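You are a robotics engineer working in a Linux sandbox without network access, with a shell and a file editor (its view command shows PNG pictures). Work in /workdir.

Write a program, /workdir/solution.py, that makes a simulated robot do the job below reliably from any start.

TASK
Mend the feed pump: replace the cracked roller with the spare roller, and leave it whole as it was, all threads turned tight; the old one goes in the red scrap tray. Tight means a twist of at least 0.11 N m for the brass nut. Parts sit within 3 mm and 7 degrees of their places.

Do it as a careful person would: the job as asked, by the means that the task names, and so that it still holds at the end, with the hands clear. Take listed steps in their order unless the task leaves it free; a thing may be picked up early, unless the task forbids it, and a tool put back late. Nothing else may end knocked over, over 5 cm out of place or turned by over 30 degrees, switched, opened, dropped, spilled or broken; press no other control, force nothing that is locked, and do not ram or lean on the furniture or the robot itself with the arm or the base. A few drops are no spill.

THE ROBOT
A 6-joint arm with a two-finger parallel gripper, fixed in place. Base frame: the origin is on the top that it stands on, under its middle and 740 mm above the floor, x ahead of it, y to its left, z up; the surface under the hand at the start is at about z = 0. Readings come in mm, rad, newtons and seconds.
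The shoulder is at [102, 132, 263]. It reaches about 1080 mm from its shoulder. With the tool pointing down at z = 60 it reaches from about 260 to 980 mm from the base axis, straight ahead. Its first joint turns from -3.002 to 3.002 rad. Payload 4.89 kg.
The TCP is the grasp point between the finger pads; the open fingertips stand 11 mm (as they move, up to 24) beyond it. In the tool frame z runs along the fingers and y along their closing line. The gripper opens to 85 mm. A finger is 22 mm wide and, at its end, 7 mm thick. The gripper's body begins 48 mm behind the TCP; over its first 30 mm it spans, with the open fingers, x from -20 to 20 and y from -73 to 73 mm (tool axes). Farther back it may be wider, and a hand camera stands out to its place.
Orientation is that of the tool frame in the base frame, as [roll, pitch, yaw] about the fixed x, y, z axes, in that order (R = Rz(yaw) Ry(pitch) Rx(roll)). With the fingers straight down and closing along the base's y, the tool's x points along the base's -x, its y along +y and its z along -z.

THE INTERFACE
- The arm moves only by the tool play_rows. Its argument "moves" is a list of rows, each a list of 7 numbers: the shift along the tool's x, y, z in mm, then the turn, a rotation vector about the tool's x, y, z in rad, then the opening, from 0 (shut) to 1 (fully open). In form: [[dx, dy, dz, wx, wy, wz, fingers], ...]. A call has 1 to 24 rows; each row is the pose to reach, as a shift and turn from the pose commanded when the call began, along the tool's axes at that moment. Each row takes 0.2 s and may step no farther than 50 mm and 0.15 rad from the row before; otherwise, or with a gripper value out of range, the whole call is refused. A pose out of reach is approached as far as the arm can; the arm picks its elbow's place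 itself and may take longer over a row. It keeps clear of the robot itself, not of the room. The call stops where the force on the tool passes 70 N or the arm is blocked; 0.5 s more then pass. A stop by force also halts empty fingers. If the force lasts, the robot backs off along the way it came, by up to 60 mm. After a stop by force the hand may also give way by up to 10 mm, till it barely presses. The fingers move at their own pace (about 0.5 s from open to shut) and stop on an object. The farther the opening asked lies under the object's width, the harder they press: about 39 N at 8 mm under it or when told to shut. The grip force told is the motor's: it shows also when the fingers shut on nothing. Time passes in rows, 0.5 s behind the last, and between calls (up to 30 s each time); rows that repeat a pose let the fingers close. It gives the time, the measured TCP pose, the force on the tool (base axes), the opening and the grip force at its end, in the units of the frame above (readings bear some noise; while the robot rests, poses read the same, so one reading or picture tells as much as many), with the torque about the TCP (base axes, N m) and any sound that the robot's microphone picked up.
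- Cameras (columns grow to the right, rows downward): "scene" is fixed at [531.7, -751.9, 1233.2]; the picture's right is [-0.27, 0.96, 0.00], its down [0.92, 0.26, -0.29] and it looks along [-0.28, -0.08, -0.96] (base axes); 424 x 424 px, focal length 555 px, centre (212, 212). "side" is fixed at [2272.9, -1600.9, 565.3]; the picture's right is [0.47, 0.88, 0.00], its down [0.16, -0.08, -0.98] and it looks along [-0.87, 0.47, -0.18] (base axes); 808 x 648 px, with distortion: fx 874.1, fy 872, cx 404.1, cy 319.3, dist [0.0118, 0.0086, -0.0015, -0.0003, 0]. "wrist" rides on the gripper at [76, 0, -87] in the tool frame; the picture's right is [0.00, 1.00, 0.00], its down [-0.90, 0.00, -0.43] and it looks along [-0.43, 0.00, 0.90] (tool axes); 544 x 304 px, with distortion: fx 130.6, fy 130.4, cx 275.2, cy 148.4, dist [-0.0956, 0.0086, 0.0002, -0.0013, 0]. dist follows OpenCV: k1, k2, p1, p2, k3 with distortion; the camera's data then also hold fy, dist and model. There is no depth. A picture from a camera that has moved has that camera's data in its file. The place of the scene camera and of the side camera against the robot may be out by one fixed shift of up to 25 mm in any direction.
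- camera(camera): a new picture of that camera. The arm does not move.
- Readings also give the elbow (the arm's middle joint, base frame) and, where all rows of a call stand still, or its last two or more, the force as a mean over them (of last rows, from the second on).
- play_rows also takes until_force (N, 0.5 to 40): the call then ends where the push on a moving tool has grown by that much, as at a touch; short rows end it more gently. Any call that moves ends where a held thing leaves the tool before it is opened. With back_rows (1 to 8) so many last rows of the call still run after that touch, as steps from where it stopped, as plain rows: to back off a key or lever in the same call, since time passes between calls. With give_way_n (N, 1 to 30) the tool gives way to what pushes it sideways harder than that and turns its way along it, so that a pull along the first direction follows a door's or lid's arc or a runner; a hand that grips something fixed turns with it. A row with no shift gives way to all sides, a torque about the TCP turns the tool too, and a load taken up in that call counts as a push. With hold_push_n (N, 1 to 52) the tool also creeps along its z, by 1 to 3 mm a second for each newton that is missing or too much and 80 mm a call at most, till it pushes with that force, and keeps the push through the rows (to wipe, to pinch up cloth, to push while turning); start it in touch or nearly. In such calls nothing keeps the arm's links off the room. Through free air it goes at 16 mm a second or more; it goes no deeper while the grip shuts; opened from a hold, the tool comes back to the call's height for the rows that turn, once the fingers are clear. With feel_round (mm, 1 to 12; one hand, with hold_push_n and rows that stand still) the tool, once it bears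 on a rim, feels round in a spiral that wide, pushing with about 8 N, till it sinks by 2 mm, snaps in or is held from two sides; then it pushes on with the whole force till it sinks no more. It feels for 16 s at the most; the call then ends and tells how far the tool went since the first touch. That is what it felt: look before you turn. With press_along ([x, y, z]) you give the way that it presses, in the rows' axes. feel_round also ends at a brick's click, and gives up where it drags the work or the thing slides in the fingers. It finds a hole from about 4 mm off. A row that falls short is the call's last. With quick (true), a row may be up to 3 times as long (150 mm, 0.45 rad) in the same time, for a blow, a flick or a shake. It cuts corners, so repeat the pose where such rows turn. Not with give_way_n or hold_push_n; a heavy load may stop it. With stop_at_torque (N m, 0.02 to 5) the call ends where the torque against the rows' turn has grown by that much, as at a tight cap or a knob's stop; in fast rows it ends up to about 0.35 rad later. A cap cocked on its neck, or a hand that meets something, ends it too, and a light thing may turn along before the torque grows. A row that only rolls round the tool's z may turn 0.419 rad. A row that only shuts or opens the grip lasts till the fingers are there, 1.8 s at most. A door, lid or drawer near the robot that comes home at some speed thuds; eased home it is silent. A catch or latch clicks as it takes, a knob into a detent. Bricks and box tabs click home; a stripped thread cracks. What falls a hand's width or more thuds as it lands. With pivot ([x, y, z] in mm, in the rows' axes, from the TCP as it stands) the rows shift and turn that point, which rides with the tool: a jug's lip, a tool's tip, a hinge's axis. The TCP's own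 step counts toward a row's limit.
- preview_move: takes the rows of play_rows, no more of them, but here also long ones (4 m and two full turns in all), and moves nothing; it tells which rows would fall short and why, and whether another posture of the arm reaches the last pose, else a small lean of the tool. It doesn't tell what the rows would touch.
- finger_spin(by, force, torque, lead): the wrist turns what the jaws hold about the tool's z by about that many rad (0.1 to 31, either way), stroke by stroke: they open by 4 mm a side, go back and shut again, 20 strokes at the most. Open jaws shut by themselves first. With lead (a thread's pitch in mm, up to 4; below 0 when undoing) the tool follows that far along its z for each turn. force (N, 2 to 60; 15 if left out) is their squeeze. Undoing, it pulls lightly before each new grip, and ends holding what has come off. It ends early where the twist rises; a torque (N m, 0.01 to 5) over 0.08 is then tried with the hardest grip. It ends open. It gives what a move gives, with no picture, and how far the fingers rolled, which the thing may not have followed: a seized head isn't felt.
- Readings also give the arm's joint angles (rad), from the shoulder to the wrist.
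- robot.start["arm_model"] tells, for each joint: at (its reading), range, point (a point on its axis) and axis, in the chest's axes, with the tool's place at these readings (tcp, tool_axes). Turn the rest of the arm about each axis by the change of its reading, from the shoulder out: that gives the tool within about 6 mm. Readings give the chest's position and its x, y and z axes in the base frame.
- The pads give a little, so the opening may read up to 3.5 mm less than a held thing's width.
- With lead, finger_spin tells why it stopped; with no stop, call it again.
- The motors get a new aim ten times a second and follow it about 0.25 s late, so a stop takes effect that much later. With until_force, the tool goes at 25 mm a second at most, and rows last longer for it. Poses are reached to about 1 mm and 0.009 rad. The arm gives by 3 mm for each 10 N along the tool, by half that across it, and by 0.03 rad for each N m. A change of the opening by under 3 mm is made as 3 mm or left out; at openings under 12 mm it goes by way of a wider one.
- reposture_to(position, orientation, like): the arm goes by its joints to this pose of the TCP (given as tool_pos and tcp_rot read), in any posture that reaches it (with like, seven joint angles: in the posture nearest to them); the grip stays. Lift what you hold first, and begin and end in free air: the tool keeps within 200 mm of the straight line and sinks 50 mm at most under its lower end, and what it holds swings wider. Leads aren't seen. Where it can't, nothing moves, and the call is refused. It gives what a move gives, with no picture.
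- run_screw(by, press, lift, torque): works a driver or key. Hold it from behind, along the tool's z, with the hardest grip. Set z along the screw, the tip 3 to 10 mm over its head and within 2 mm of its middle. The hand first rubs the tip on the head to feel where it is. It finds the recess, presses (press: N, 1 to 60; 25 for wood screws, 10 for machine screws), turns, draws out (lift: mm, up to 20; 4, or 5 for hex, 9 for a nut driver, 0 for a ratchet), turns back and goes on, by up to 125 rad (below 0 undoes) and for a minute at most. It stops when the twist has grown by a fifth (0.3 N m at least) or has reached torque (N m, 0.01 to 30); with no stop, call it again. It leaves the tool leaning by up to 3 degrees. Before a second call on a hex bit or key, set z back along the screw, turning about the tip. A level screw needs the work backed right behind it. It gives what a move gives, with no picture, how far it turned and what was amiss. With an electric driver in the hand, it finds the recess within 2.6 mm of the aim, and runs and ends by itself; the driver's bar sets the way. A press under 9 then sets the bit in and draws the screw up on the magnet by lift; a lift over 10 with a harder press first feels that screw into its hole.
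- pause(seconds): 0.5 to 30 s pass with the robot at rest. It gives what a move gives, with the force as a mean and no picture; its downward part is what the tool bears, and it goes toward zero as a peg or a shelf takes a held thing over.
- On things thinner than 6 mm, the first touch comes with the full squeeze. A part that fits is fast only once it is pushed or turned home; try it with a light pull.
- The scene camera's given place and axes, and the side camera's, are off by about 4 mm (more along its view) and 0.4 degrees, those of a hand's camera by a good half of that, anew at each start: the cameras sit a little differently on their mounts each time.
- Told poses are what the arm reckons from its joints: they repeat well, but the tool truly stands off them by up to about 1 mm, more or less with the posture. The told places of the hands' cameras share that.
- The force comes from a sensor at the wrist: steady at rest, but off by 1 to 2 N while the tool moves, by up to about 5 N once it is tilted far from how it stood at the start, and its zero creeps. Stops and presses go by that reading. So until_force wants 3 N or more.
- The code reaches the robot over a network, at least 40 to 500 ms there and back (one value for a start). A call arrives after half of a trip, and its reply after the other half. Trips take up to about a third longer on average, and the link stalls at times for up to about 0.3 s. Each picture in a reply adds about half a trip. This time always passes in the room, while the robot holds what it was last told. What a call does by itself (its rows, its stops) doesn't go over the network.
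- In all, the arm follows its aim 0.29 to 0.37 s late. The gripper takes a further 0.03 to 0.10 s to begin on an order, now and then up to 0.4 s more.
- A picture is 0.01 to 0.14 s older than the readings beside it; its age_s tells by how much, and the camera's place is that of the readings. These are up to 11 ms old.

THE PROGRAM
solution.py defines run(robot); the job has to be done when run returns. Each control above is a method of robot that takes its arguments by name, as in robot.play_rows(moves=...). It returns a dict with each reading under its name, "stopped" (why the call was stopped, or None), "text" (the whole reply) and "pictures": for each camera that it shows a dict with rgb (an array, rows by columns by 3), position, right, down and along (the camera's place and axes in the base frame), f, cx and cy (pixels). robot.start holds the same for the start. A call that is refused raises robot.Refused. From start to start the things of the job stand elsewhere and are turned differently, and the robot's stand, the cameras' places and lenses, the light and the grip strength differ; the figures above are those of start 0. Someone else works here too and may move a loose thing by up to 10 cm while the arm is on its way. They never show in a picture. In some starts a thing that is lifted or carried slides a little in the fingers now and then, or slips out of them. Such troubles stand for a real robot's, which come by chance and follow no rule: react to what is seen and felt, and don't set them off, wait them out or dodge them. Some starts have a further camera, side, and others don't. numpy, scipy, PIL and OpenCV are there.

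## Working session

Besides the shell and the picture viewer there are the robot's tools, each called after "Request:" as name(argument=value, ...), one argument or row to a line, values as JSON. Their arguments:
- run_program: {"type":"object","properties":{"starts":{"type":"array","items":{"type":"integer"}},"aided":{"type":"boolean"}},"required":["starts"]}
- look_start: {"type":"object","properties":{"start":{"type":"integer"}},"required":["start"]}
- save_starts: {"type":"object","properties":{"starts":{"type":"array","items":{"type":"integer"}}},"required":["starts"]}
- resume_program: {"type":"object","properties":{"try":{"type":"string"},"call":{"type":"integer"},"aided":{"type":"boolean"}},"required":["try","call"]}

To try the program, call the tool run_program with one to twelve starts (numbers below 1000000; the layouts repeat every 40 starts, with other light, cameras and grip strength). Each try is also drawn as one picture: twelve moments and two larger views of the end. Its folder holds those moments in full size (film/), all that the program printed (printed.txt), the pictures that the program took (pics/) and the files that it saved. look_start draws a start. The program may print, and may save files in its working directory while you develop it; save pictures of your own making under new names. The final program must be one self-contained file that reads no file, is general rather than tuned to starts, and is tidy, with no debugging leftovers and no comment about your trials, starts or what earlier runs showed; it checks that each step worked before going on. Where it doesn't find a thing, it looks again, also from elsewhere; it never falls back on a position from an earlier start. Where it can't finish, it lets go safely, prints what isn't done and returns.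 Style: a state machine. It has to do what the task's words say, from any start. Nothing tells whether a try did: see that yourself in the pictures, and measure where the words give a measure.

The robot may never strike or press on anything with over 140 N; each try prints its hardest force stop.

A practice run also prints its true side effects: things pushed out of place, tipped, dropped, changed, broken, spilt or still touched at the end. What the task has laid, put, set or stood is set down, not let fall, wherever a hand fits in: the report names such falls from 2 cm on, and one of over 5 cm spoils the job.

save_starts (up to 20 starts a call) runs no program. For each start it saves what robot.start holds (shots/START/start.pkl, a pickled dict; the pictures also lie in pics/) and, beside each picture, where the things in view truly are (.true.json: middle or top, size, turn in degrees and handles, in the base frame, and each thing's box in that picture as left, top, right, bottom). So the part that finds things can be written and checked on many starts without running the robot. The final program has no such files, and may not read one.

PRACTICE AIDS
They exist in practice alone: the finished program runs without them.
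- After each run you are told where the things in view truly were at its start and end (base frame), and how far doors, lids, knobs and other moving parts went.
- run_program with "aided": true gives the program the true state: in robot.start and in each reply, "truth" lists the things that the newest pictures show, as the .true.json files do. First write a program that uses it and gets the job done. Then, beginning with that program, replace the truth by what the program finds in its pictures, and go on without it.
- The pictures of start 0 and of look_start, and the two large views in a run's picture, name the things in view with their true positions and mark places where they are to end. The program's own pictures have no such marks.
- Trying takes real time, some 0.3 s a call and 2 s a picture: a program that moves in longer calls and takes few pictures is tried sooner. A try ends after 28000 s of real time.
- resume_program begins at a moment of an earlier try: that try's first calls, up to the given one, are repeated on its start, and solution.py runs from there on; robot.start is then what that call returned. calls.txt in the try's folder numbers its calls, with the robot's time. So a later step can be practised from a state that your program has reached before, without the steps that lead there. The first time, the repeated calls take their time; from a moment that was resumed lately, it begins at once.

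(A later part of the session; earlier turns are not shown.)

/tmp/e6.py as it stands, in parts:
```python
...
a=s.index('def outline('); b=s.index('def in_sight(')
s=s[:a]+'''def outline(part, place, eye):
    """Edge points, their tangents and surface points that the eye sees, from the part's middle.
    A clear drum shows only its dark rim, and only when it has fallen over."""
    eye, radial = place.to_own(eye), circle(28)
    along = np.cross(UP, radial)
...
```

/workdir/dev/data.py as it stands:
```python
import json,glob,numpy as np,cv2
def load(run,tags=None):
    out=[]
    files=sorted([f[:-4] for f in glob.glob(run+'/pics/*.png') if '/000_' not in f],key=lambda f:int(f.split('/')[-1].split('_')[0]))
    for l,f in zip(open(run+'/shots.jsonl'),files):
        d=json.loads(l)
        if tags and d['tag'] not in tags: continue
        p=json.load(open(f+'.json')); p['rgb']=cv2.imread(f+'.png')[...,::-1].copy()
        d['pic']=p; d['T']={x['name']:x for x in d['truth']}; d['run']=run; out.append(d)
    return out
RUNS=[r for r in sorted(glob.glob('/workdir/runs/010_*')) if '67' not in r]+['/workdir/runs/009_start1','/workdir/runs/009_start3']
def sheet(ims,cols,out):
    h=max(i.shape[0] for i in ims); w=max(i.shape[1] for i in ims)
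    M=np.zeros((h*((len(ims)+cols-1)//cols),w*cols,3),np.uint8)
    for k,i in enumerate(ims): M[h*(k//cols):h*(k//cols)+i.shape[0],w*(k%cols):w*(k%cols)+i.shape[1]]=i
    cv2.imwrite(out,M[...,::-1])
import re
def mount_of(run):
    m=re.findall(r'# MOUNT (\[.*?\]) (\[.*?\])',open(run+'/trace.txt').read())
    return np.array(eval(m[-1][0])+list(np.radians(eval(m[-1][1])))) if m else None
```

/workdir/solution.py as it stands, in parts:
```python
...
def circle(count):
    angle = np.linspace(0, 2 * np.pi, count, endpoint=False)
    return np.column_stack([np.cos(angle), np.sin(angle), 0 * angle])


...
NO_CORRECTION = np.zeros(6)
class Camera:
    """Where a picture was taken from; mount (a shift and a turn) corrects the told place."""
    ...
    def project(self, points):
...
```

```bash
cd /workdir; awk 'length>120{print FILENAME": "FNR": "length}' solution.py; python3 -m pyflakes solution.py; grep -n "print(\|open(\|truth\|import " solution.py; python3 - <<'E'
import ast,re
src=open('/workdir/solution.py').read(); t=ast.parse(src)
names=[n.name for n in ast.walk(t) if isinstance(n,(ast.FunctionDef,ast.ClassDef))]
for n in t.body:
    if isinstance(n,ast.Assign):
        names+=[x.id for tt in n.targets for x in ast.walk(tt) if isinstance(x,ast.Name)]
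for n in set(names):
    if len(re.findall(r'\b'+n+r'\b',src))<2: print('once:',n)
E
```

```text
7:import contextlib
8:import itertools
9:from collections import namedtuple
10:from enum import Enum
12:import cv2
13:import numpy as np
14:from scipy.optimize import least_squares
15:from scipy.spatial.transform import Rotation
100:    def footprint(self, place):
735:        drums = [drum for part, place in self.loose.items() if part is not ignore for drum in part.footprint(place)]
952:                print(f"Could not {state.value}: {trouble}")
964:        print("Not done: " + "; ".join(left) if left else "The pump is mended.")
once: recover
once: fit_roller
once: fit_retainer
once: fit_nut
once: give_up
once: fit_cover
once: calibrate
once: survey
once: withdraw
once: remove_retainer
once: remove_cover
once: scrap_roller
python3.13: No module named pyflakes
```

Request:
run_program(
  starts=[2000,2001,2005,2008,2009,2015,2017,2020,2028,2030,2033,2038],
  aided=false,
)

```text
start 2000: the program ran to its end; ended at 547 s after 281 calls; force stops 0; side effects: none; picture: runs/029_start2000/film.png
truly, at the start (base frame, mm): spare roller middle [64.0, -834.0, 10.0], turned -148.0 degrees; pump roller middle [235.0, -749.0, 77.0], turned 0.0 degrees; pump roller middle [195.0, -749.0, 77.0], turned 0.0 degrees; roller retainer middle [215.0, -766.0, 95.0], turned 0.0 degrees; brass nut middle [215.0, -760.0, 110.0], turned 0.0 degrees; pump cover middle [215.0, -760.0, 98.0], turned 0.0 degrees; cracked roller middle [215.0, -783.0, 77.0], turned 0.0 degrees; red scrap tray inside top [485.0, -765.0, 4.0], turned 0.0 degrees; air sparger middle [76.0, -415.0, 71.0], turned 180.0 degrees; fermenter vessel middle [205.0, -300.0, 68.0], turned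 180.0 degrees; fermenter leaflet middle [380.0, -564.0, 133.0], turned 180.0 degrees; harvest tube middle [53.0, -366.0, 63.0], turned -180.0 degrees; acidity probe middle [29.0, -414.0, 61.0], turned 180.0 degrees; stirrer shaft middle [5.0, -366.0, 72.0], turned -180.0 degrees; impeller middle [265.0, -172.0, 9.0], turned 180.0 degrees; oxygen probe middle [-19.0, -414.0, 61.0], turned 180.0 degrees
truly, at the end (base frame, mm): spare roller middle [215.0, -783.0, 77.0], turned -150.0 degrees; pump roller middle [235.0, -748.0, 77.0], turned 0.0 degrees; pump roller middle [195.0, -748.0, 77.0], turned 0.0 degrees; roller retainer middle [215.0, -765.0, 95.0], turned 0.0 degrees; brass nut middle [215.0, -759.0, 110.0], turned 86.0 degrees; pump cover middle [215.0, -759.0, 98.0], turned 0.0 degrees; cracked roller middle [474.0, -781.0, 14.0], turned 0.0 degrees; red scrap tray inside top [485.0, -765.0, 4.0], turned 0.0 degrees; feed pump middle [215.0, -765.0, 57.0], turned 0.0 degrees; fermenter leaflet middle [380.0, -564.0, 133.0], turned 180.0 degrees; scrap tray middle [485.0, -765.0, 11.0], turned 0.0 degrees; pump leaflet middle [-70.0, -555.0, 133.0], turned 2.0 degrees
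The pump is mended.

start 2001: the program ran to its end; ended at 514 s after 282 calls; force stops 0; side effects: none; picture: runs/029_start2001/film.png
truly, at the start (base frame, mm): spare roller middle [555.0, -598.0, 10.0], turned 36.0 degrees; pump roller middle [660.0, -399.0, 77.0], turned 45.0 degrees; pump roller middle [632.0, -427.0, 77.0], turned 45.0 degrees; roller retainer middle [658.0, -425.0, 95.0], turned 45.0 degrees; brass nut middle [654.0, -421.0, 110.0], turned 45.0 degrees; pump cover middle [654.0, -421.0, 98.0], turned 45.0 degrees; cracked roller middle [670.0, -437.0, 77.0], turned 45.0 degrees; red scrap tray inside top [849.0, -233.0, 4.0], turned 45.0 degrees; air sparger middle [312.0, -275.0, 71.0], turned -135.0 degrees; pump leaflet middle [342.0, -527.0, 133.0], turned 42.0 degrees; acidity probe middle [278.0, -308.0, 61.0], turned -135.0 degrees; harvest tube middle [261.0, -257.0, 63.0], turned -135.0 degrees; oxygen probe middle [244.0, -342.0, 61.0], turned -135.0 degrees; stirrer shaft middle [227.0, -291.0, 72.0], turned -135.0 degrees; temperature probe middle [210.0, -375.0, 61.0], turned -135.0 degrees; fermenter leaflet middle [632.0, -165.0, 133.0], turned -135.0 degrees
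truly, at the end (base frame, mm): spare roller middle [670.0, -437.0, 77.0], turned 36.0 degrees; pump roller middle [660.0, -399.0, 77.0], turned 45.0 degrees; pump roller middle [632.0, -427.0, 77.0], turned 45.0 degrees; roller retainer middle [658.0, -425.0, 95.0], turned 45.0 degrees; brass nut middle [654.0, -421.0, 110.0], turned 124.0 degrees; pump cover middle [654.0, -421.0, 98.0], turned 45.0 degrees; cracked roller middle [850.0, -250.0, 14.0], turned 46.0 degrees; red scrap tray inside top [849.0, -233.0, 4.0], turned 45.0 degrees; feed pump middle [658.0, -425.0, 57.0], turned 45.0 degrees; fermenter leaflet middle [632.0, -165.0, 133.0], turned -135.0 degrees; scrap tray middle [849.0, -233.0, 11.0], turned 45.0 degrees; pump leaflet middle [342.0, -527.0, 133.0], turned 42.0 degrees
The pump is mended.

start 2005: the program ran to its end; ended at 543 s after 295 calls; force stops 0; side effects: none; picture: runs/029_start2005/film.png
truly, at the start (base frame, mm): spare roller middle [100.0, -885.0, 10.0], turned 31.0 degrees; pump roller middle [185.0, -749.0, 77.0], turned 0.0 degrees; pump roller middle [145.0, -749.0, 77.0], turned 0.0 degrees; roller retainer middle [165.0, -766.0, 95.0], turned 0.0 degrees; brass nut middle [165.0, -760.0, 110.0], turned 0.0 degrees; pump cover middle [165.0, -760.0, 98.0], turned 0.0 degrees; cracked roller middle [165.0, -783.0, 77.0], turned 0.0 degrees; red scrap tray inside top [435.0, -765.0, 4.0], turned 0.0 degrees; air sparger middle [26.0, -415.0, 71.0], turned 180.0 degrees; acidity probe middle [-21.0, -414.0, 61.0], turned 180.0 degrees; fermenter leaflet middle [330.0, -564.0, 133.0], turned 180.0 degrees; harvest tube middle [3.0, -366.0, 63.0], turned -180.0 degrees; pump leaflet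 middle [-114.0, -560.0, 133.0], turned -2.0 degrees; oxygen probe middle [-69.0, -414.0, 61.0], turned 180.0 degrees; feed pump middle [165.0, -766.0, 57.0], turned 0.0 degrees; stirrer shaft middle [-45.0, -366.0, 72.0], turned -180.0 degrees
truly, at the end (base frame, mm): spare roller middle [165.0, -783.0, 77.0], turned 31.0 degrees; pump roller middle [185.0, -749.0, 77.0], turned 0.0 degrees; pump roller middle [146.0, -748.0, 77.0], turned 1.0 degrees; roller retainer middle [166.0, -765.0, 95.0], turned -1.0 degrees; brass nut middle [165.0, -760.0, 110.0], turned -140.0 degrees; pump cover middle [165.0, -760.0, 98.0], turned 0.0 degrees; cracked roller middle [425.0, -779.0, 14.0], turned 0.0 degrees; red scrap tray inside top [435.0, -765.0, 4.0], turned 0.0 degrees; feed pump middle [165.0, -766.0, 57.0], turned 0.0 degrees; fermenter leaflet middle [330.0, -564.0, 133.0], turned 180.0 degrees; scrap tray middle [435.0, -765.0, 11.0], turned 0.0 degrees; pump leaflet middle [-114.0, -560.0, 133.0], turned -2.0 degrees
Could not lift the retainer off: the arm stopped on its way (stopped in row 7: the held thing left the tool; the commanded pose is now the measured one)
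The pump is mended.

start 2008: the program ran to its end; ended at 509 s after 274 calls; force stops 0; side effects: none; picture: runs/029_start2008/film.png
truly, at the start (base frame, mm): spare roller middle [605.0, -413.0, 10.0], turned 40.0 degrees; pump roller middle [731.0, -328.0, 77.0], turned 45.0 degrees; pump roller middle [703.0, -356.0, 77.0], turned 45.0 degrees; roller retainer middle [729.0, -354.0, 95.0], turned 45.0 degrees; brass nut middle [725.0, -350.0, 110.0], turned 45.0 degrees; pump cover middle [725.0, -350.0, 98.0], turned 45.0 degrees; cracked roller middle [741.0, -366.0, 77.0], turned 45.0 degrees; red scrap tray inside top [919.0, -163.0, 4.0], turned 45.0 degrees; temperature probe middle [281.0, -305.0, 61.0], turned -135.0 degrees; pump leaflet middle [382.0, -434.0, 133.0], turned 47.0 degrees; oxygen probe middle [315.0, -271.0, 61.0], turned -135.0 degrees; exhaust condenser middle [264.0, -254.0, 54.0], turned -135.0 degrees; stirrer shaft middle [298.0, -220.0, 72.0], turned -135.0 degrees; acidity probe middle [349.0, -237.0, 61.0], turned -135.0 degrees; harvest tube middle [332.0, -186.0, 63.0], turned -135.0 degrees; air sparger middle [383.0, -204.0, 71.0], turned -135.0 degrees
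truly, at the end (base frame, mm): spare roller middle [741.0, -366.0, 77.0], turned 40.0 degrees; pump roller middle [730.0, -328.0, 77.0], turned 45.0 degrees; pump roller middle [702.0, -356.0, 77.0], turned 45.0 degrees; roller retainer middle [729.0, -354.0, 95.0], turned 45.0 degrees; brass nut middle [724.0, -350.0, 110.0], turned 125.0 degrees; pump cover middle [724.0, -350.0, 98.0], turned 46.0 degrees; cracked roller middle [923.0, -182.0, 14.0], turned 45.0 degrees; red scrap tray inside top [919.0, -163.0, 4.0], turned 45.0 degrees; feed pump middle [729.0, -354.0, 57.0], turned 45.0 degrees; fermenter leaflet middle [703.0, -95.0, 133.0], turned -135.0 degrees; scrap tray middle [919.0, -163.0, 11.0], turned 45.0 degrees; pump leaflet middle [382.0, -434.0, 133.0], turned 47.0 degrees
The pump is mended.

start 2009: the program ran to its end; ended at 508 s after 279 calls; force stops 0; side effects: none; picture: runs/029_start2009/film.png
truly, at the start (base frame, mm): spare roller middle [116.0, -835.0, 10.0], turned 58.0 degrees; pump roller middle [235.0, -749.0, 77.0], turned 0.0 degrees; pump roller middle [195.0, -749.0, 77.0], turned 0.0 degrees; roller retainer middle [215.0, -766.0, 95.0], turned 0.0 degrees; brass nut middle [215.0, -760.0, 110.0], turned 0.0 degrees; pump cover middle [215.0, -760.0, 98.0], turned 0.0 degrees; cracked roller middle [215.0, -783.0, 77.0], turned 0.0 degrees; red scrap tray inside top [485.0, -765.0, 4.0], turned 0.0 degrees; pump leaflet middle [-65.0, -577.0, 133.0], turned 1.0 degrees; temperature probe middle [-67.0, -414.0, 61.0], turned 180.0 degrees; oxygen probe middle [-19.0, -414.0, 61.0], turned 180.0 degrees; air sparger middle [76.0, -415.0, 71.0], turned 180.0 degrees; acidity probe middle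 [29.0, -414.0, 61.0], turned 180.0 degrees; stirrer shaft middle [5.0, -366.0, 72.0], turned -180.0 degrees; harvest tube middle [53.0, -366.0, 63.0], turned -180.0 degrees; exhaust condenser middle [-43.0, -366.0, 54.0], turned -180.0 degrees
truly, at the end (base frame, mm): spare roller middle [215.0, -783.0, 77.0], turned 88.0 degrees; pump roller middle [235.0, -749.0, 77.0], turned 0.0 degrees; pump roller middle [195.0, -749.0, 77.0], turned 0.0 degrees; roller retainer middle [215.0, -766.0, 95.0], turned 0.0 degrees; brass nut middle [215.0, -760.0, 110.0], turned 75.0 degrees; pump cover middle [215.0, -760.0, 98.0], turned -1.0 degrees; cracked roller middle [475.0, -783.0, 14.0], turned 0.0 degrees; red scrap tray inside top [485.0, -765.0, 4.0], turned 0.0 degrees; feed pump middle [215.0, -766.0, 57.0], turned 0.0 degrees; fermenter leaflet middle [380.0, -564.0, 133.0], turned 180.0 degrees; scrap tray middle [485.0, -765.0, 11.0], turned 0.0 degrees; pump leaflet middle [-65.0, -577.0, 133.0], turned 1.0 degrees
The pump is mended.

start 2015: the program ran to its end; ended at 530 s after 279 calls; force stops 0; side effects: none; picture: runs/029_start2015/film.png
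truly, at the start (base frame, mm): spare roller middle [871.0, -112.0, 10.0], turned 121.0 degrees; pump roller middle [699.0, -165.0, 77.0], turned 90.0 degrees; pump roller middle [699.0, -205.0, 77.0], turned 90.0 degrees; roller retainer middle [716.0, -185.0, 95.0], turned 90.0 degrees; brass nut middle [710.0, -185.0, 110.0], turned 90.0 degrees; pump cover middle [710.0, -185.0, 98.0], turned 90.0 degrees; cracked roller middle [733.0, -185.0, 77.0], turned 90.0 degrees; red scrap tray inside top [715.0, 85.0, 4.0], turned 90.0 degrees; rotor leaflet middle [570.0, 346.0, 133.0], turned 180.0 degrees; fermenter leaflet middle [514.0, -20.0, 133.0], turned -90.0 degrees; scrap tray middle [715.0, 85.0, 11.0], turned 90.0 degrees
truly, at the end (base frame, mm): spare roller middle [733.0, -185.0, 77.0], turned 121.0 degrees; pump roller middle [698.0, -165.0, 77.0], turned 90.0 degrees; pump roller middle [699.0, -205.0, 77.0], turned 90.0 degrees; roller retainer middle [716.0, -185.0, 95.0], turned 90.0 degrees; brass nut middle [710.0, -185.0, 110.0], turned -179.0 degrees; pump cover middle [710.0, -185.0, 98.0], turned 90.0 degrees; cracked roller middle [729.0, 73.0, 14.0], turned 89.0 degrees; red scrap tray inside top [715.0, 85.0, 4.0], turned 90.0 degrees; feed pump middle [716.0, -185.0, 57.0], turned 90.0 degrees; fermenter leaflet middle [514.0, -20.0, 133.0], turned -90.0 degrees; scrap tray middle [715.0, 85.0, 11.0], turned 90.0 degrees; pump leaflet middle [548.0, -486.0, 133.0], turned 90.0 degrees
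The pump is mended.

start 2017: the program ran to its end; ended at 648 s after 303 calls; force stops 0; side effects: none; picture: runs/029_start2017/film.png
truly, at the start (base frame, mm): spare roller middle [223.0, -761.0, 10.0], turned -35.0 degrees; pump roller middle [135.0, -749.0, 77.0], turned 0.0 degrees; pump roller middle [95.0, -749.0, 77.0], turned 0.0 degrees; roller retainer middle [115.0, -766.0, 95.0], turned 0.0 degrees; brass nut middle [115.0, -760.0, 110.0], turned 0.0 degrees; pump cover middle [115.0, -760.0, 98.0], turned 0.0 degrees; cracked roller middle [115.0, -783.0, 77.0], turned 0.0 degrees; red scrap tray inside top [385.0, -765.0, 4.0], turned 0.0 degrees; pump leaflet middle [-168.0, -576.0, 133.0], turned 1.0 degrees; air sparger middle [-24.0, -415.0, 71.0], turned 180.0 degrees; acidity probe middle [-71.0, -414.0, 61.0], turned 180.0 degrees; oxygen probe middle [-119.0, -414.0, 61.0], turned 180.0 degrees; feed pump middle [115.0, -766.0, 57.0], turned 0.0 degrees; harvest tube middle [-47.0, -366.0, 63.0], turned -180.0 degrees; temperature probe middle [-167.0, -414.0, 61.0], turned 180.0 degrees; stirrer shaft middle [-95.0, -366.0, 72.0], turned -180.0 degrees
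truly, at the end (base frame, mm): spare roller middle [116.0, -783.0, 77.0], turned -79.0 degrees; pump roller middle [135.0, -749.0, 77.0], turned 0.0 degrees; pump roller middle [96.0, -748.0, 77.0], turned 0.0 degrees; roller retainer middle [116.0, -766.0, 95.0], turned 0.0 degrees; brass nut middle [115.0, -760.0, 110.0], turned 171.0 degrees; pump cover middle [115.0, -760.0, 98.0], turned 3.0 degrees; cracked roller middle [376.0, -776.0, 14.0], turned -1.0 degrees; red scrap tray inside top [385.0, -765.0, 4.0], turned 0.0 degrees; feed pump middle [115.0, -766.0, 57.0], turned 0.0 degrees; fermenter leaflet middle [280.0, -564.0, 133.0], turned 180.0 degrees; scrap tray middle [385.0, -765.0, 11.0], turned 0.0 degrees; pump leaflet middle [-168.0, -576.0, 133.0], turned 1.0 degrees
Could not press the cover home: the arm stopped on its way (stopped in row 5: the held thing left the tool; the commanded pose is now the measured one)
The pump is mended.

start 2020: the program ran to its end; ended at 574 s after 279 calls; force stops 0; side effects: none; picture: runs/029_start2020/film.png
truly, at the start (base frame, mm): spare roller middle [388.0, -715.0, 10.0], turned 100.0 degrees; pump roller middle [235.0, -749.0, 77.0], turned 0.0 degrees; pump roller middle [195.0, -749.0, 77.0], turned 0.0 degrees; roller retainer middle [215.0, -766.0, 95.0], turned 0.0 degrees; brass nut middle [215.0, -760.0, 110.0], turned 0.0 degrees; pump cover middle [215.0, -760.0, 98.0], turned 0.0 degrees; cracked roller middle [215.0, -783.0, 77.0], turned 0.0 degrees; red scrap tray inside top [485.0, -765.0, 4.0], turned 0.0 degrees; pump leaflet middle [-74.0, -555.0, 133.0], turned -1.0 degrees; feed pump middle [215.0, -766.0, 57.0], turned 0.0 degrees
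truly, at the end (base frame, mm): spare roller middle [215.0, -783.0, 77.0], turned 101.0 degrees; pump roller middle [234.0, -748.0, 77.0], turned 0.0 degrees; pump roller middle [195.0, -748.0, 77.0], turned 0.0 degrees; roller retainer middle [215.0, -766.0, 95.0], turned 0.0 degrees; brass nut middle [215.0, -760.0, 110.0], turned 90.0 degrees; pump cover middle [215.0, -760.0, 98.0], turned 0.0 degrees; cracked roller middle [473.0, -781.0, 14.0], turned -1.0 degrees; red scrap tray inside top [485.0, -765.0, 4.0], turned 0.0 degrees; feed pump middle [215.0, -766.0, 57.0], turned 0.0 degrees; fermenter leaflet middle [380.0, -564.0, 133.0], turned 180.0 degrees; scrap tray middle [485.0, -765.0, 11.0], turned 0.0 degrees; pump leaflet middle [-74.0, -555.0, 133.0], turned -1.0 degrees
The pump is mended.

start 2028: the program ran to its end; ended at 501 s after 277 calls; force stops 0; side effects: none; picture: runs/029_start2028/film.png
truly, at the start (base frame, mm): spare roller middle [283.0, -752.0, 10.0], turned 88.0 degrees; pump roller middle [377.0, -611.0, 77.0], turned 45.0 degrees; pump roller middle [349.0, -639.0, 77.0], turned 45.0 degrees; roller retainer middle [375.0, -637.0, 95.0], turned 45.0 degrees; brass nut middle [371.0, -633.0, 110.0], turned 45.0 degrees; pump cover middle [371.0, -633.0, 98.0], turned 45.0 degrees; cracked roller middle [387.0, -649.0, 77.0], turned 45.0 degrees; red scrap tray inside top [566.0, -445.0, 4.0], turned 45.0 degrees; fermenter leaflet middle [349.0, -377.0, 133.0], turned -135.0 degrees; feed pump middle [375.0, -637.0, 57.0], turned 45.0 degrees; scrap tray middle [566.0, -445.0, 11.0], turned 45.0 degrees; air sparger middle [29.0, -487.0, 71.0], turned -135.0 degrees; acidity probe middle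 [-5.0, -520.0, 61.0], turned -135.0 degrees; harvest tube middle [-22.0, -469.0, 63.0], turned -135.0 degrees
truly, at the end (base frame, mm): spare roller middle [387.0, -649.0, 77.0], turned 89.0 degrees; pump roller middle [377.0, -611.0, 77.0], turned 45.0 degrees; pump roller middle [349.0, -639.0, 77.0], turned 45.0 degrees; roller retainer middle [375.0, -637.0, 95.0], turned 46.0 degrees; brass nut middle [371.0, -633.0, 110.0], turned 125.0 degrees; pump cover middle [371.0, -633.0, 98.0], turned 48.0 degrees; cracked roller middle [567.0, -461.0, 14.0], turned 44.0 degrees; red scrap tray inside top [566.0, -445.0, 4.0], turned 45.0 degrees; feed pump middle [375.0, -637.0, 57.0], turned 45.0 degrees; fermenter leaflet middle [349.0, -377.0, 133.0], turned -135.0 degrees; scrap tray middle [566.0, -445.0, 11.0], turned 45.0 degrees; pump leaflet middle [33.0, -704.0, 133.0], turned 46.0 degrees
The pump is mended.

start 2030: the program ran to its end; ended at 659 s after 342 calls; force stops 0; side effects: none; picture: runs/029_start2030/film.png
truly, at the start (base frame, mm): spare roller middle [103.0, -946.0, 10.0], turned -105.0 degrees; pump roller middle [185.0, -749.0, 77.0], turned 0.0 degrees; pump roller middle [145.0, -749.0, 77.0], turned 0.0 degrees; roller retainer middle [165.0, -766.0, 95.0], turned 0.0 degrees; brass nut middle [165.0, -760.0, 110.0], turned 0.0 degrees; pump cover middle [165.0, -760.0, 98.0], turned 0.0 degrees; cracked roller middle [165.0, -783.0, 77.0], turned 0.0 degrees; red scrap tray inside top [435.0, -765.0, 4.0], turned 0.0 degrees; head plate middle [465.0, -345.0, 16.0], turned 180.0 degrees; fermenter leaflet middle [330.0, -564.0, 133.0], turned 180.0 degrees; thumb nut middle [397.0, -200.0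, 8.0], turned 180.0 degrees; rotor leaflet middle [696.0, -620.0, 133.0], turned 90.0 degrees
truly, at the end (base frame, mm): spare roller middle [165.0, -783.0, 77.0], turned -105.0 degrees; pump roller middle [185.0, -748.0, 77.0], turned 0.0 degrees; pump roller middle [145.0, -748.0, 77.0], turned -1.0 degrees; roller retainer middle [165.0, -766.0, 95.0], turned -1.0 degrees; brass nut middle [165.0, -759.0, 110.0], turned 79.0 degrees; pump cover middle [165.0, -759.0, 98.0], turned -5.0 degrees; cracked roller middle [425.0, -780.0, 14.0], turned 0.0 degrees; red scrap tray inside top [435.0, -765.0, 4.0], turned 0.0 degrees; feed pump middle [165.0, -765.0, 57.0], turned -1.0 degrees; fermenter leaflet middle [330.0, -564.0, 133.0], turned 180.0 degrees; scrap tray middle [435.0, -765.0, 11.0], turned 0.0 degrees; pump leaflet middle [-125.0, -558.0, 133.0], turned 0.0 degrees
Could not fit the spare roller: the spare roller is no longer where it was seen
Could not fit the spare roller: the spare roller does not go into its seat
The pump is mended.

start 2033: the program ran to its end; ended at 331 s after 216 calls; force stops 0; side effects: none; picture: runs/029_start2033/film.png
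truly, at the start (base frame, mm): spare roller middle [313.0, -692.0, 10.0], turned 46.0 degrees; pump roller middle [185.0, -749.0, 77.0], turned 0.0 degrees; pump roller middle [145.0, -749.0, 77.0], turned 0.0 degrees; roller retainer middle [165.0, -766.0, 95.0], turned 0.0 degrees; brass nut middle [165.0, -760.0, 110.0], turned 0.0 degrees; pump cover middle [165.0, -760.0, 98.0], turned 0.0 degrees; cracked roller middle [165.0, -783.0, 77.0], turned 0.0 degrees; red scrap tray inside top [435.0, -765.0, 4.0], turned 0.0 degrees; air sparger middle [26.0, -415.0, 71.0], turned 180.0 degrees; pump leaflet middle [-109.0, -568.0, 133.0], turned -1.0 degrees; acidity probe middle [-21.0, -414.0, 61.0], turned 180.0 degrees; harvest tube middle [3.0, -366.0, 63.0], turned -180.0 degrees; oxygen probe middle [-69.0, -414.0, 61.0], turned 180.0 degrees; stirrer shaft middle [-45.0, -366.0, 72.0], turned -180.0 degrees; temperature probe middle [-117.0, -414.0, 61.0], turned 180.0 degrees; feed pump middle [165.0, -766.0, 57.0], turned 0.0 degrees
truly, at the end (base frame, mm): spare roller middle [313.0, -692.0, 10.0], turned 46.0 degrees; pump roller middle [185.0, -748.0, 77.0], turned 0.0 degrees; pump roller middle [145.0, -748.0, 77.0], turned 0.0 degrees; roller retainer middle [42.0, -879.0, 8.0], turned 0.0 degrees; brass nut middle [23.0, -792.0, 7.0], turned 84.0 degrees; pump cover middle [-137.0, -792.0, 43.0], turned 0.0 degrees; cracked roller middle [423.0, -781.0, 14.0], turned 0.0 degrees; red scrap tray inside top [435.0, -765.0, 4.0], turned 0.0 degrees; feed pump middle [165.0, -766.0, 57.0], turned 0.0 degrees; scrap tray middle [435.0, -765.0, 11.0], turned 0.0 degrees; fermenter leaflet middle [330.0, -564.0, 133.0], turned 180.0 degrees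; pump leaflet middle [-109.0, -568.0, 133.0], turned -1.0 degrees
Could not take the cover off: the arm stopped on its way (stopped in row 4: the held thing left the tool; the commanded pose is now the measured one)
Could not fit the spare roller: the fingers did not close on the spare roller
Could not free the hand and look round again: there is no room for the arm
Could not free the hand and look round again: there is no room for the arm
Could not free the hand and look round again: there is no room for the arm
Could not free the hand and look round again: there is no room for the arm
Not done: fit the spare roller; put the retainer back; screw the brass nut on tight; press the cover home; take the hand clear

start 2038: the program ran to its end; ended at 596 s after 294 calls; force stops 0; side effects: none; picture: runs/029_start2038/film.png
truly, at the start (base frame, mm): spare roller middle [204.0, -789.0, 10.0], turned 177.0 degrees; pump roller middle [377.0, -611.0, 77.0], turned 45.0 degrees; pump roller middle [349.0, -639.0, 77.0], turned 45.0 degrees; roller retainer middle [375.0, -637.0, 95.0], turned 45.0 degrees; brass nut middle [371.0, -633.0, 110.0], turned 45.0 degrees; pump cover middle [371.0, -633.0, 98.0], turned 45.0 degrees; cracked roller middle [387.0, -649.0, 77.0], turned 45.0 degrees; red scrap tray inside top [566.0, -445.0, 4.0], turned 45.0 degrees; fermenter leaflet middle [349.0, -377.0, 133.0], turned -135.0 degrees; air sparger middle [29.0, -487.0, 71.0], turned -135.0 degrees; feed pump middle [375.0, -637.0, 57.0], turned 45.0 degrees; fermenter vessel middle [39.0, -315.0, 68.0], turned -135.0 degrees; scrap tray middle [566.0, -445.0, 11.0], turned 45.0 degrees; harvest tube middle [-22.0, -469.0, 63.0], turned -135.0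 degrees; head plate middle [290.0, -127.0, 16.0], turned -135.0 degrees; acidity probe middle [-5.0, -520.0, 61.0], turned -135.0 degrees
truly, at the end (base frame, mm): spare roller middle [387.0, -649.0, 77.0], turned 175.0 degrees; pump roller middle [377.0, -611.0, 77.0], turned 45.0 degrees; pump roller middle [349.0, -639.0, 77.0], turned 46.0 degrees; roller retainer middle [374.0, -637.0, 95.0], turned 45.0 degrees; brass nut middle [371.0, -633.0, 110.0], turned 166.0 degrees; pump cover middle [371.0, -633.0, 98.0], turned 41.0 degrees; cracked roller middle [567.0, -463.0, 14.0], turned 46.0 degrees; red scrap tray inside top [566.0, -446.0, 4.0], turned 45.0 degrees; feed pump middle [375.0, -637.0, 57.0], turned 45.0 degrees; fermenter leaflet middle [349.0, -377.0, 133.0], turned -135.0 degrees; scrap tray middle [566.0, -446.0, 11.0], turned 45.0 degrees; pump leaflet middle [54.0, -738.0, 133.0], turned 49.0 degrees
Could not take the cover off: the cover was lost (stopped in row 10: the held thing left the tool; the commanded pose is now the measured one)
The pump is mended.
```

```bash
cd /workdir; ls runs/029_start2033 runs/029_start2033/film; ls runs/029_start2033/pics | tail -20; cat runs/029_start2033/printed.txt; tail -40 runs/029_start2033/calls.txt | cut -c1-260
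```

```text
runs/029_start2033:
calls.txt
film
film.png
pics
printed.txt
solution.py

runs/029_start2033/film:
00_0s.png
01_16s.png
02_42s.png
03_60s.png
04_79s.png
05_103s.png
06_123s.png
07_158s.png
08_191s.png
09_225s.png
10_282s.png
11_331s.png
228_wrist.json
228_wrist.png
230_wrist.json
230_wrist.png
233_wrist.json
233_wrist.png
235_wrist.json
235_wrist.png
239_wrist.json
239_wrist.png
241_wrist.json
241_wrist.png
243_wrist.json
243_wrist.png
245_wrist.json
245_wrist.png
247_wrist.json
247_wrist.png
249_wrist.json
249_wrist.png
Could not take the cover off: the arm stopped on its way (stopped in row 4: the held thing left the tool; the commanded pose is now the measured one)
Could not fit the spare roller: the fingers did not close on the spare roller
Could not free the hand and look round again: there is no room for the arm
Could not free the hand and look round again: there is no room for the arm
Could not free the hand and look round again: there is no room for the arm
Could not free the hand and look round again: there is no room for the arm
Not done: fit the spare roller; put the retainer back; screw the brass nut on tight; press the cover home; take the hand clear
177 274.7 s camera
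178 278.3 s play_rows
179 278.4 s camera
180 282.1 s play_rows
181 282.2 s camera
182 285.8 s play_rows
183 285.9 s camera
184 289.8 s play_rows
185 289.8 s camera
186 291.2 s play_rows
187 293.5 s play_rows
188 295.3 s play_rows
189 297.9 s play_rows
190 299.2 s play_rows
191 300.4 s play_rows
192 301.6 s play_rows
193 303.9 s play_rows
194 303.9 s camera
195 306.6 s play_rows
196 306.6 s camera
197 308.2 s play_rows
198 310.0 s play_rows
199 310.1 s camera
200 312.8 s play_rows
201 312.8 s camera
202 314.3 s play_rows
203 316.2 s play_rows
204 316.2 s camera
205 319.0 s play_rows
206 319.1 s camera
207 321.1 s play_rows
208 321.2 s camera
209 323.2 s play_rows
210 323.3 s camera
211 325.4 s play_rows
212 325.5 s camera
213 328.2 s play_rows
214 328.3 s camera
215 329.8 s play_rows
216 330.8 s play_rows
```

View /workdir/runs/029_start2033/film.png

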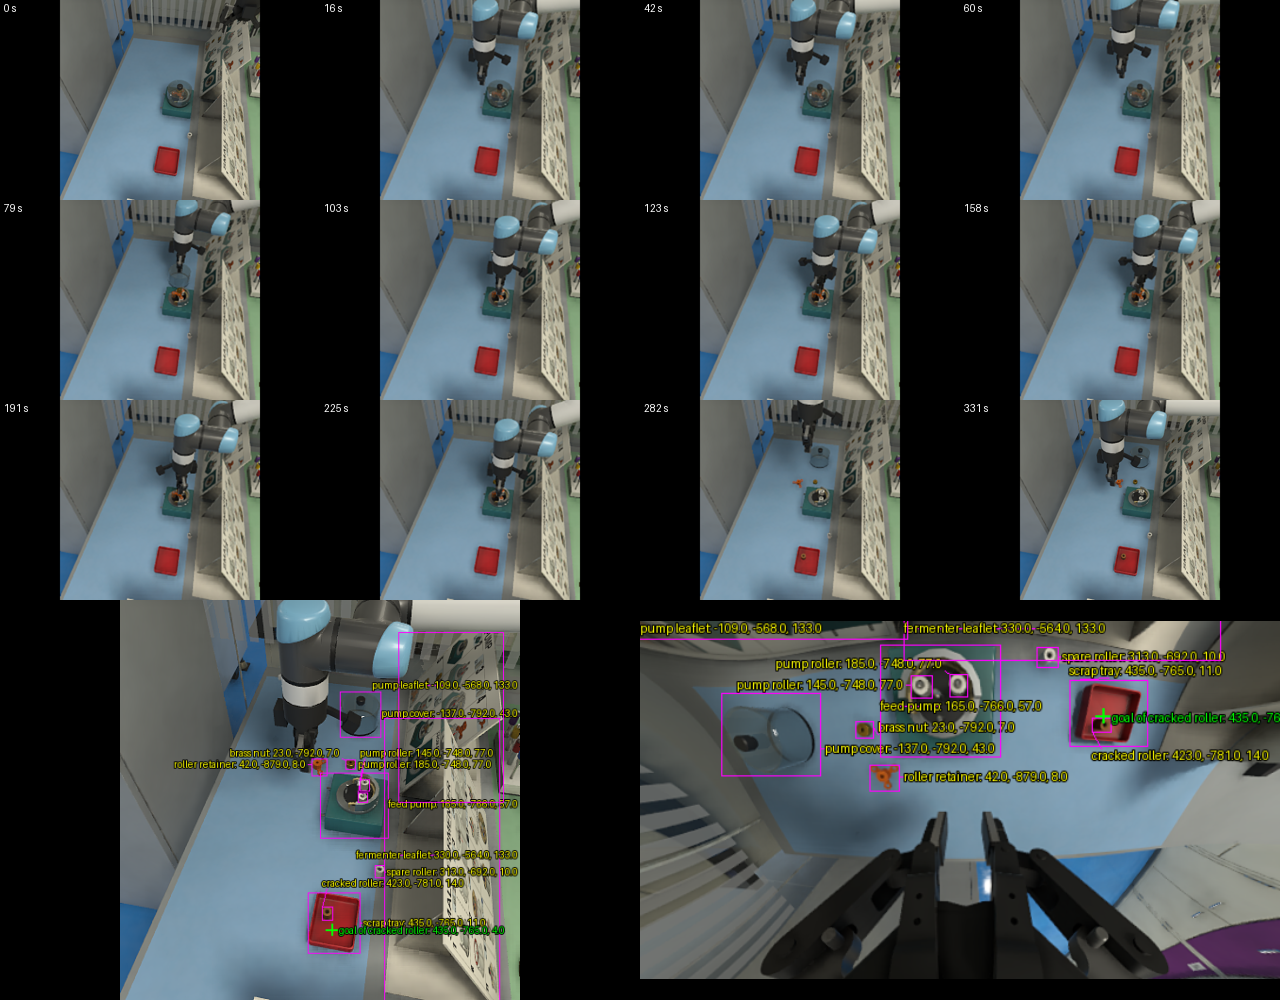

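```bash
cd /workdir; ls runs/029_start2033/pics | grep png | tr '\n' ' '; echo; cat runs/029_start2033/pics/0*_wrist.json | head -c 900; echo; cat dev/pv.py; head -30 runs/029_start2033/calls.txt
```

```text
000_scene.png 000_side.png 000_wrist.png 002_scene.png 005_wrist.png 008_wrist.png 010_wrist.png 012_wrist.png 015_wrist.png 017_wrist.png 020_wrist.png 022_wrist.png 025_wrist.png 027_wrist.png 030_wrist.png 032_wrist.png 035_wrist.png 038_wrist.png 049_wrist.png 052_wrist.png 054_wrist.png 057_wrist.png 076_wrist.png 079_wrist.png 082_wrist.png 158_wrist.png 160_wrist.png 163_wrist.png 181_wrist.png 183_wrist.png 185_wrist.png 188_wrist.png 199_wrist.png 207_wrist.png 209_wrist.png 211_wrist.png 214_wrist.png 216_wrist.png 218_wrist.png 228_wrist.png 230_wrist.png 233_wrist.png 235_wrist.png 239_wrist.png 241_wrist.png 243_wrist.png 245_wrist.png 247_wrist.png 249_wrist.png 
{"position": [-13.8, -582.5, 429.0], "right": [0.002, 1.0, 0.0006], "down": [0.9023, -0.002, 0.4313], "along": [0.4312, -0.0004, -0.9023], "f": 130.6, "cx": 275.2, "cy": 148.4, "fy": 130.4, "dist": [-0.0956, 0.0086, 0.0002, -0.0013, 0], "model": "radial", "age_s": 0.029}{"position": [161.4, -738.1, 424.7], "right": [0.9909, 0.1342, 0.001], "down": [0.121, -0.8961, 0.427], "along": [0.0582, -0.423, -0.9042], "f": 130.6, "cx": 275.2, "cy": 148.4, "fy": 130.4, "dist": [-0.0956, 0.0086, 0.0002, -0.0013, 0], "model": "radial", "age_s": 0.035}{"position": [162.5, -738.9, 424.9], "right": [1.0, -0.0065, 0.0013], "down": [-0.0064, -0.9037, 0.4283], "along": [-0.0016, -0.4283, -0.9037], "f": 130.6, "cx": 275.2, "cy": 148.4, "fy": 130.4, "dist": [-0.0956, 0.0086, 0.0002, -0.0013, 0], "model": "radial", "age_s": 0.035}{"position": [162.6, -738.8, 424.9], "right": [1.0, -0.0054, 0.001], "down": [-0.
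import sys; sys.path.insert(0,'/workdir/dev')
from data import *
# pv.py run:call ... -> /tmp/a.png
ims=[]
for a in sys.argv[1:]:
    r,n=a.split(':'); d=min(load('/workdir/runs/'+r),key=lambda d:abs(d['n']-int(n)))
    im=cv2.resize(d['pic']['rgb'][20:240,135:415],None,fx=1.6,fy=1.6,interpolation=cv2.INTER_CUBIC); cv2.putText(im,a,(5,15),0,0.5,(255,0,0),1); ims.append(im)
sheet(ims,4,'/tmp/a.png')
1 1.3 s play_rows
2 1.3 s camera
3 2.3 s play_rows
4 5.3 s play_rows
5 5.4 s camera
6 7.5 s play_rows
7 7.5 s camera
8 8.5 s play_rows
9 8.6 s camera
10 12.3 s play_rows
11 12.3 s camera
12 16.2 s play_rows
13 16.3 s camera
14 19.9 s play_rows
15 19.9 s camera
16 23.5 s play_rows
17 23.6 s camera
18 27.3 s play_rows
19 27.4 s camera
20 28.9 s play_rows
21 29.0 s camera
22 31.7 s play_rows
23 31.8 s camera
24 34.5 s play_rows
25 34.6 s camera
26 37.4 s play_rows
27 37.4 s camera
28 42.2 s play_rows
29 42.3 s camera
30 43.4 s play_rows
```

```bash
cd /workdir; cat > /tmp/lp.py <<'E'
import json,glob,cv2,numpy as np
exec(open('/workdir/solution.py').read())
np.set_printoptions(suppress=True,linewidth=200,precision=2)
def pic(r,n,cam='wrist'):
    f=f'/workdir/runs/{r}/pics/{n:03d}_{cam}'; d=json.load(open(f+'.json'))
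    d={k:(np.array(v) if isinstance(v,list) else v) for k,v in d.items()}; d['rgb']=cv2.imread(f+'.png')[...,::-1].copy(); return d
def sheet(ims,cols,out):
    while len(ims)%cols: ims.append(ims[0]*0)
    cv2.imwrite(out,np.vstack([np.hstack(ims[i:i+cols]) for i in range(0,len(ims),cols)])[...,::-1])
E
cat > /tmp/q.py <<'E'
exec(open('/tmp/lp.py').read())
r='029_start2033'; ims=[]
for n in (8,10,12,15,17,20,22,25,27,30,32,35,207,209,211,214,216,218):
    p=pic(r,n); print(n,p['position'],p['right'])
    im=p['rgb'].copy(); c=Camera(p,NO_CORRECTION).project(np.array([313,-692,15.]))
    cv2.circle(im,tuple(int(v) for v in c),12,(0,255,0),1); cv2.putText(im,str(n),(5,15),0,0.5,(255,0,0),1); ims.append(im)
sheet(ims[:12],3,'/tmp/a.png'); sheet(ims[12:],3,'/tmp/b.png')
E
python3 /tmp/q.py
```

```text
8 [ 162.5 -738.9  424.9] [ 1.   -0.01  0.  ]
10 [ 162.6 -738.8  424.9] [ 1.   -0.01  0.  ]
12 [ 242.2 -865.3  174.5] [-0.02  1.    0.  ]
15 [ 162.5 -754.3  263. ] [ 1.   -0.01  0.  ]
17 [ 163.4 -758.8  271.2] [-0. -1. -0.]
20 [ 164.5 -759.   270.4] [ 1.   -0.01 -0.  ]
22 [ 164.1 -759.   270.3] [ 0.01  1.   -0.  ]
25 [  96.1 -724.5  269.8] [ 0.46  0.89 -0.  ]
27 [ 165.  -683.4  270.3] [ 1.   -0.01  0.  ]
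30 [ 235.1 -732.6  270.6] [ 0.35 -0.94 -0.  ]
32 [ 214.2 -815.8  270.3] [-0.74 -0.67 -0.  ]
35 [ 164.2 -759.9  263.8] [ 1.   -0.01  0.  ]
207 [ 421.9 -746.6  144.2] [ 1.   -0.01  0.  ]
209 [ 163.8 -761.4  206.9] [ 1.   -0.01  0.  ]
211 [ 231.2 -884.2  140. ] [-0.03 -1.   -0.  ]
214 [ 162.5 -738.1  424.5] [ 1.   -0.01  0.  ]
216 [ 412.1 -862.6  175.2] [-0.04 -1.    0.  ]
218 [ 185.4 -789.3  242.3] [ 1.   -0.01  0.  ]
```

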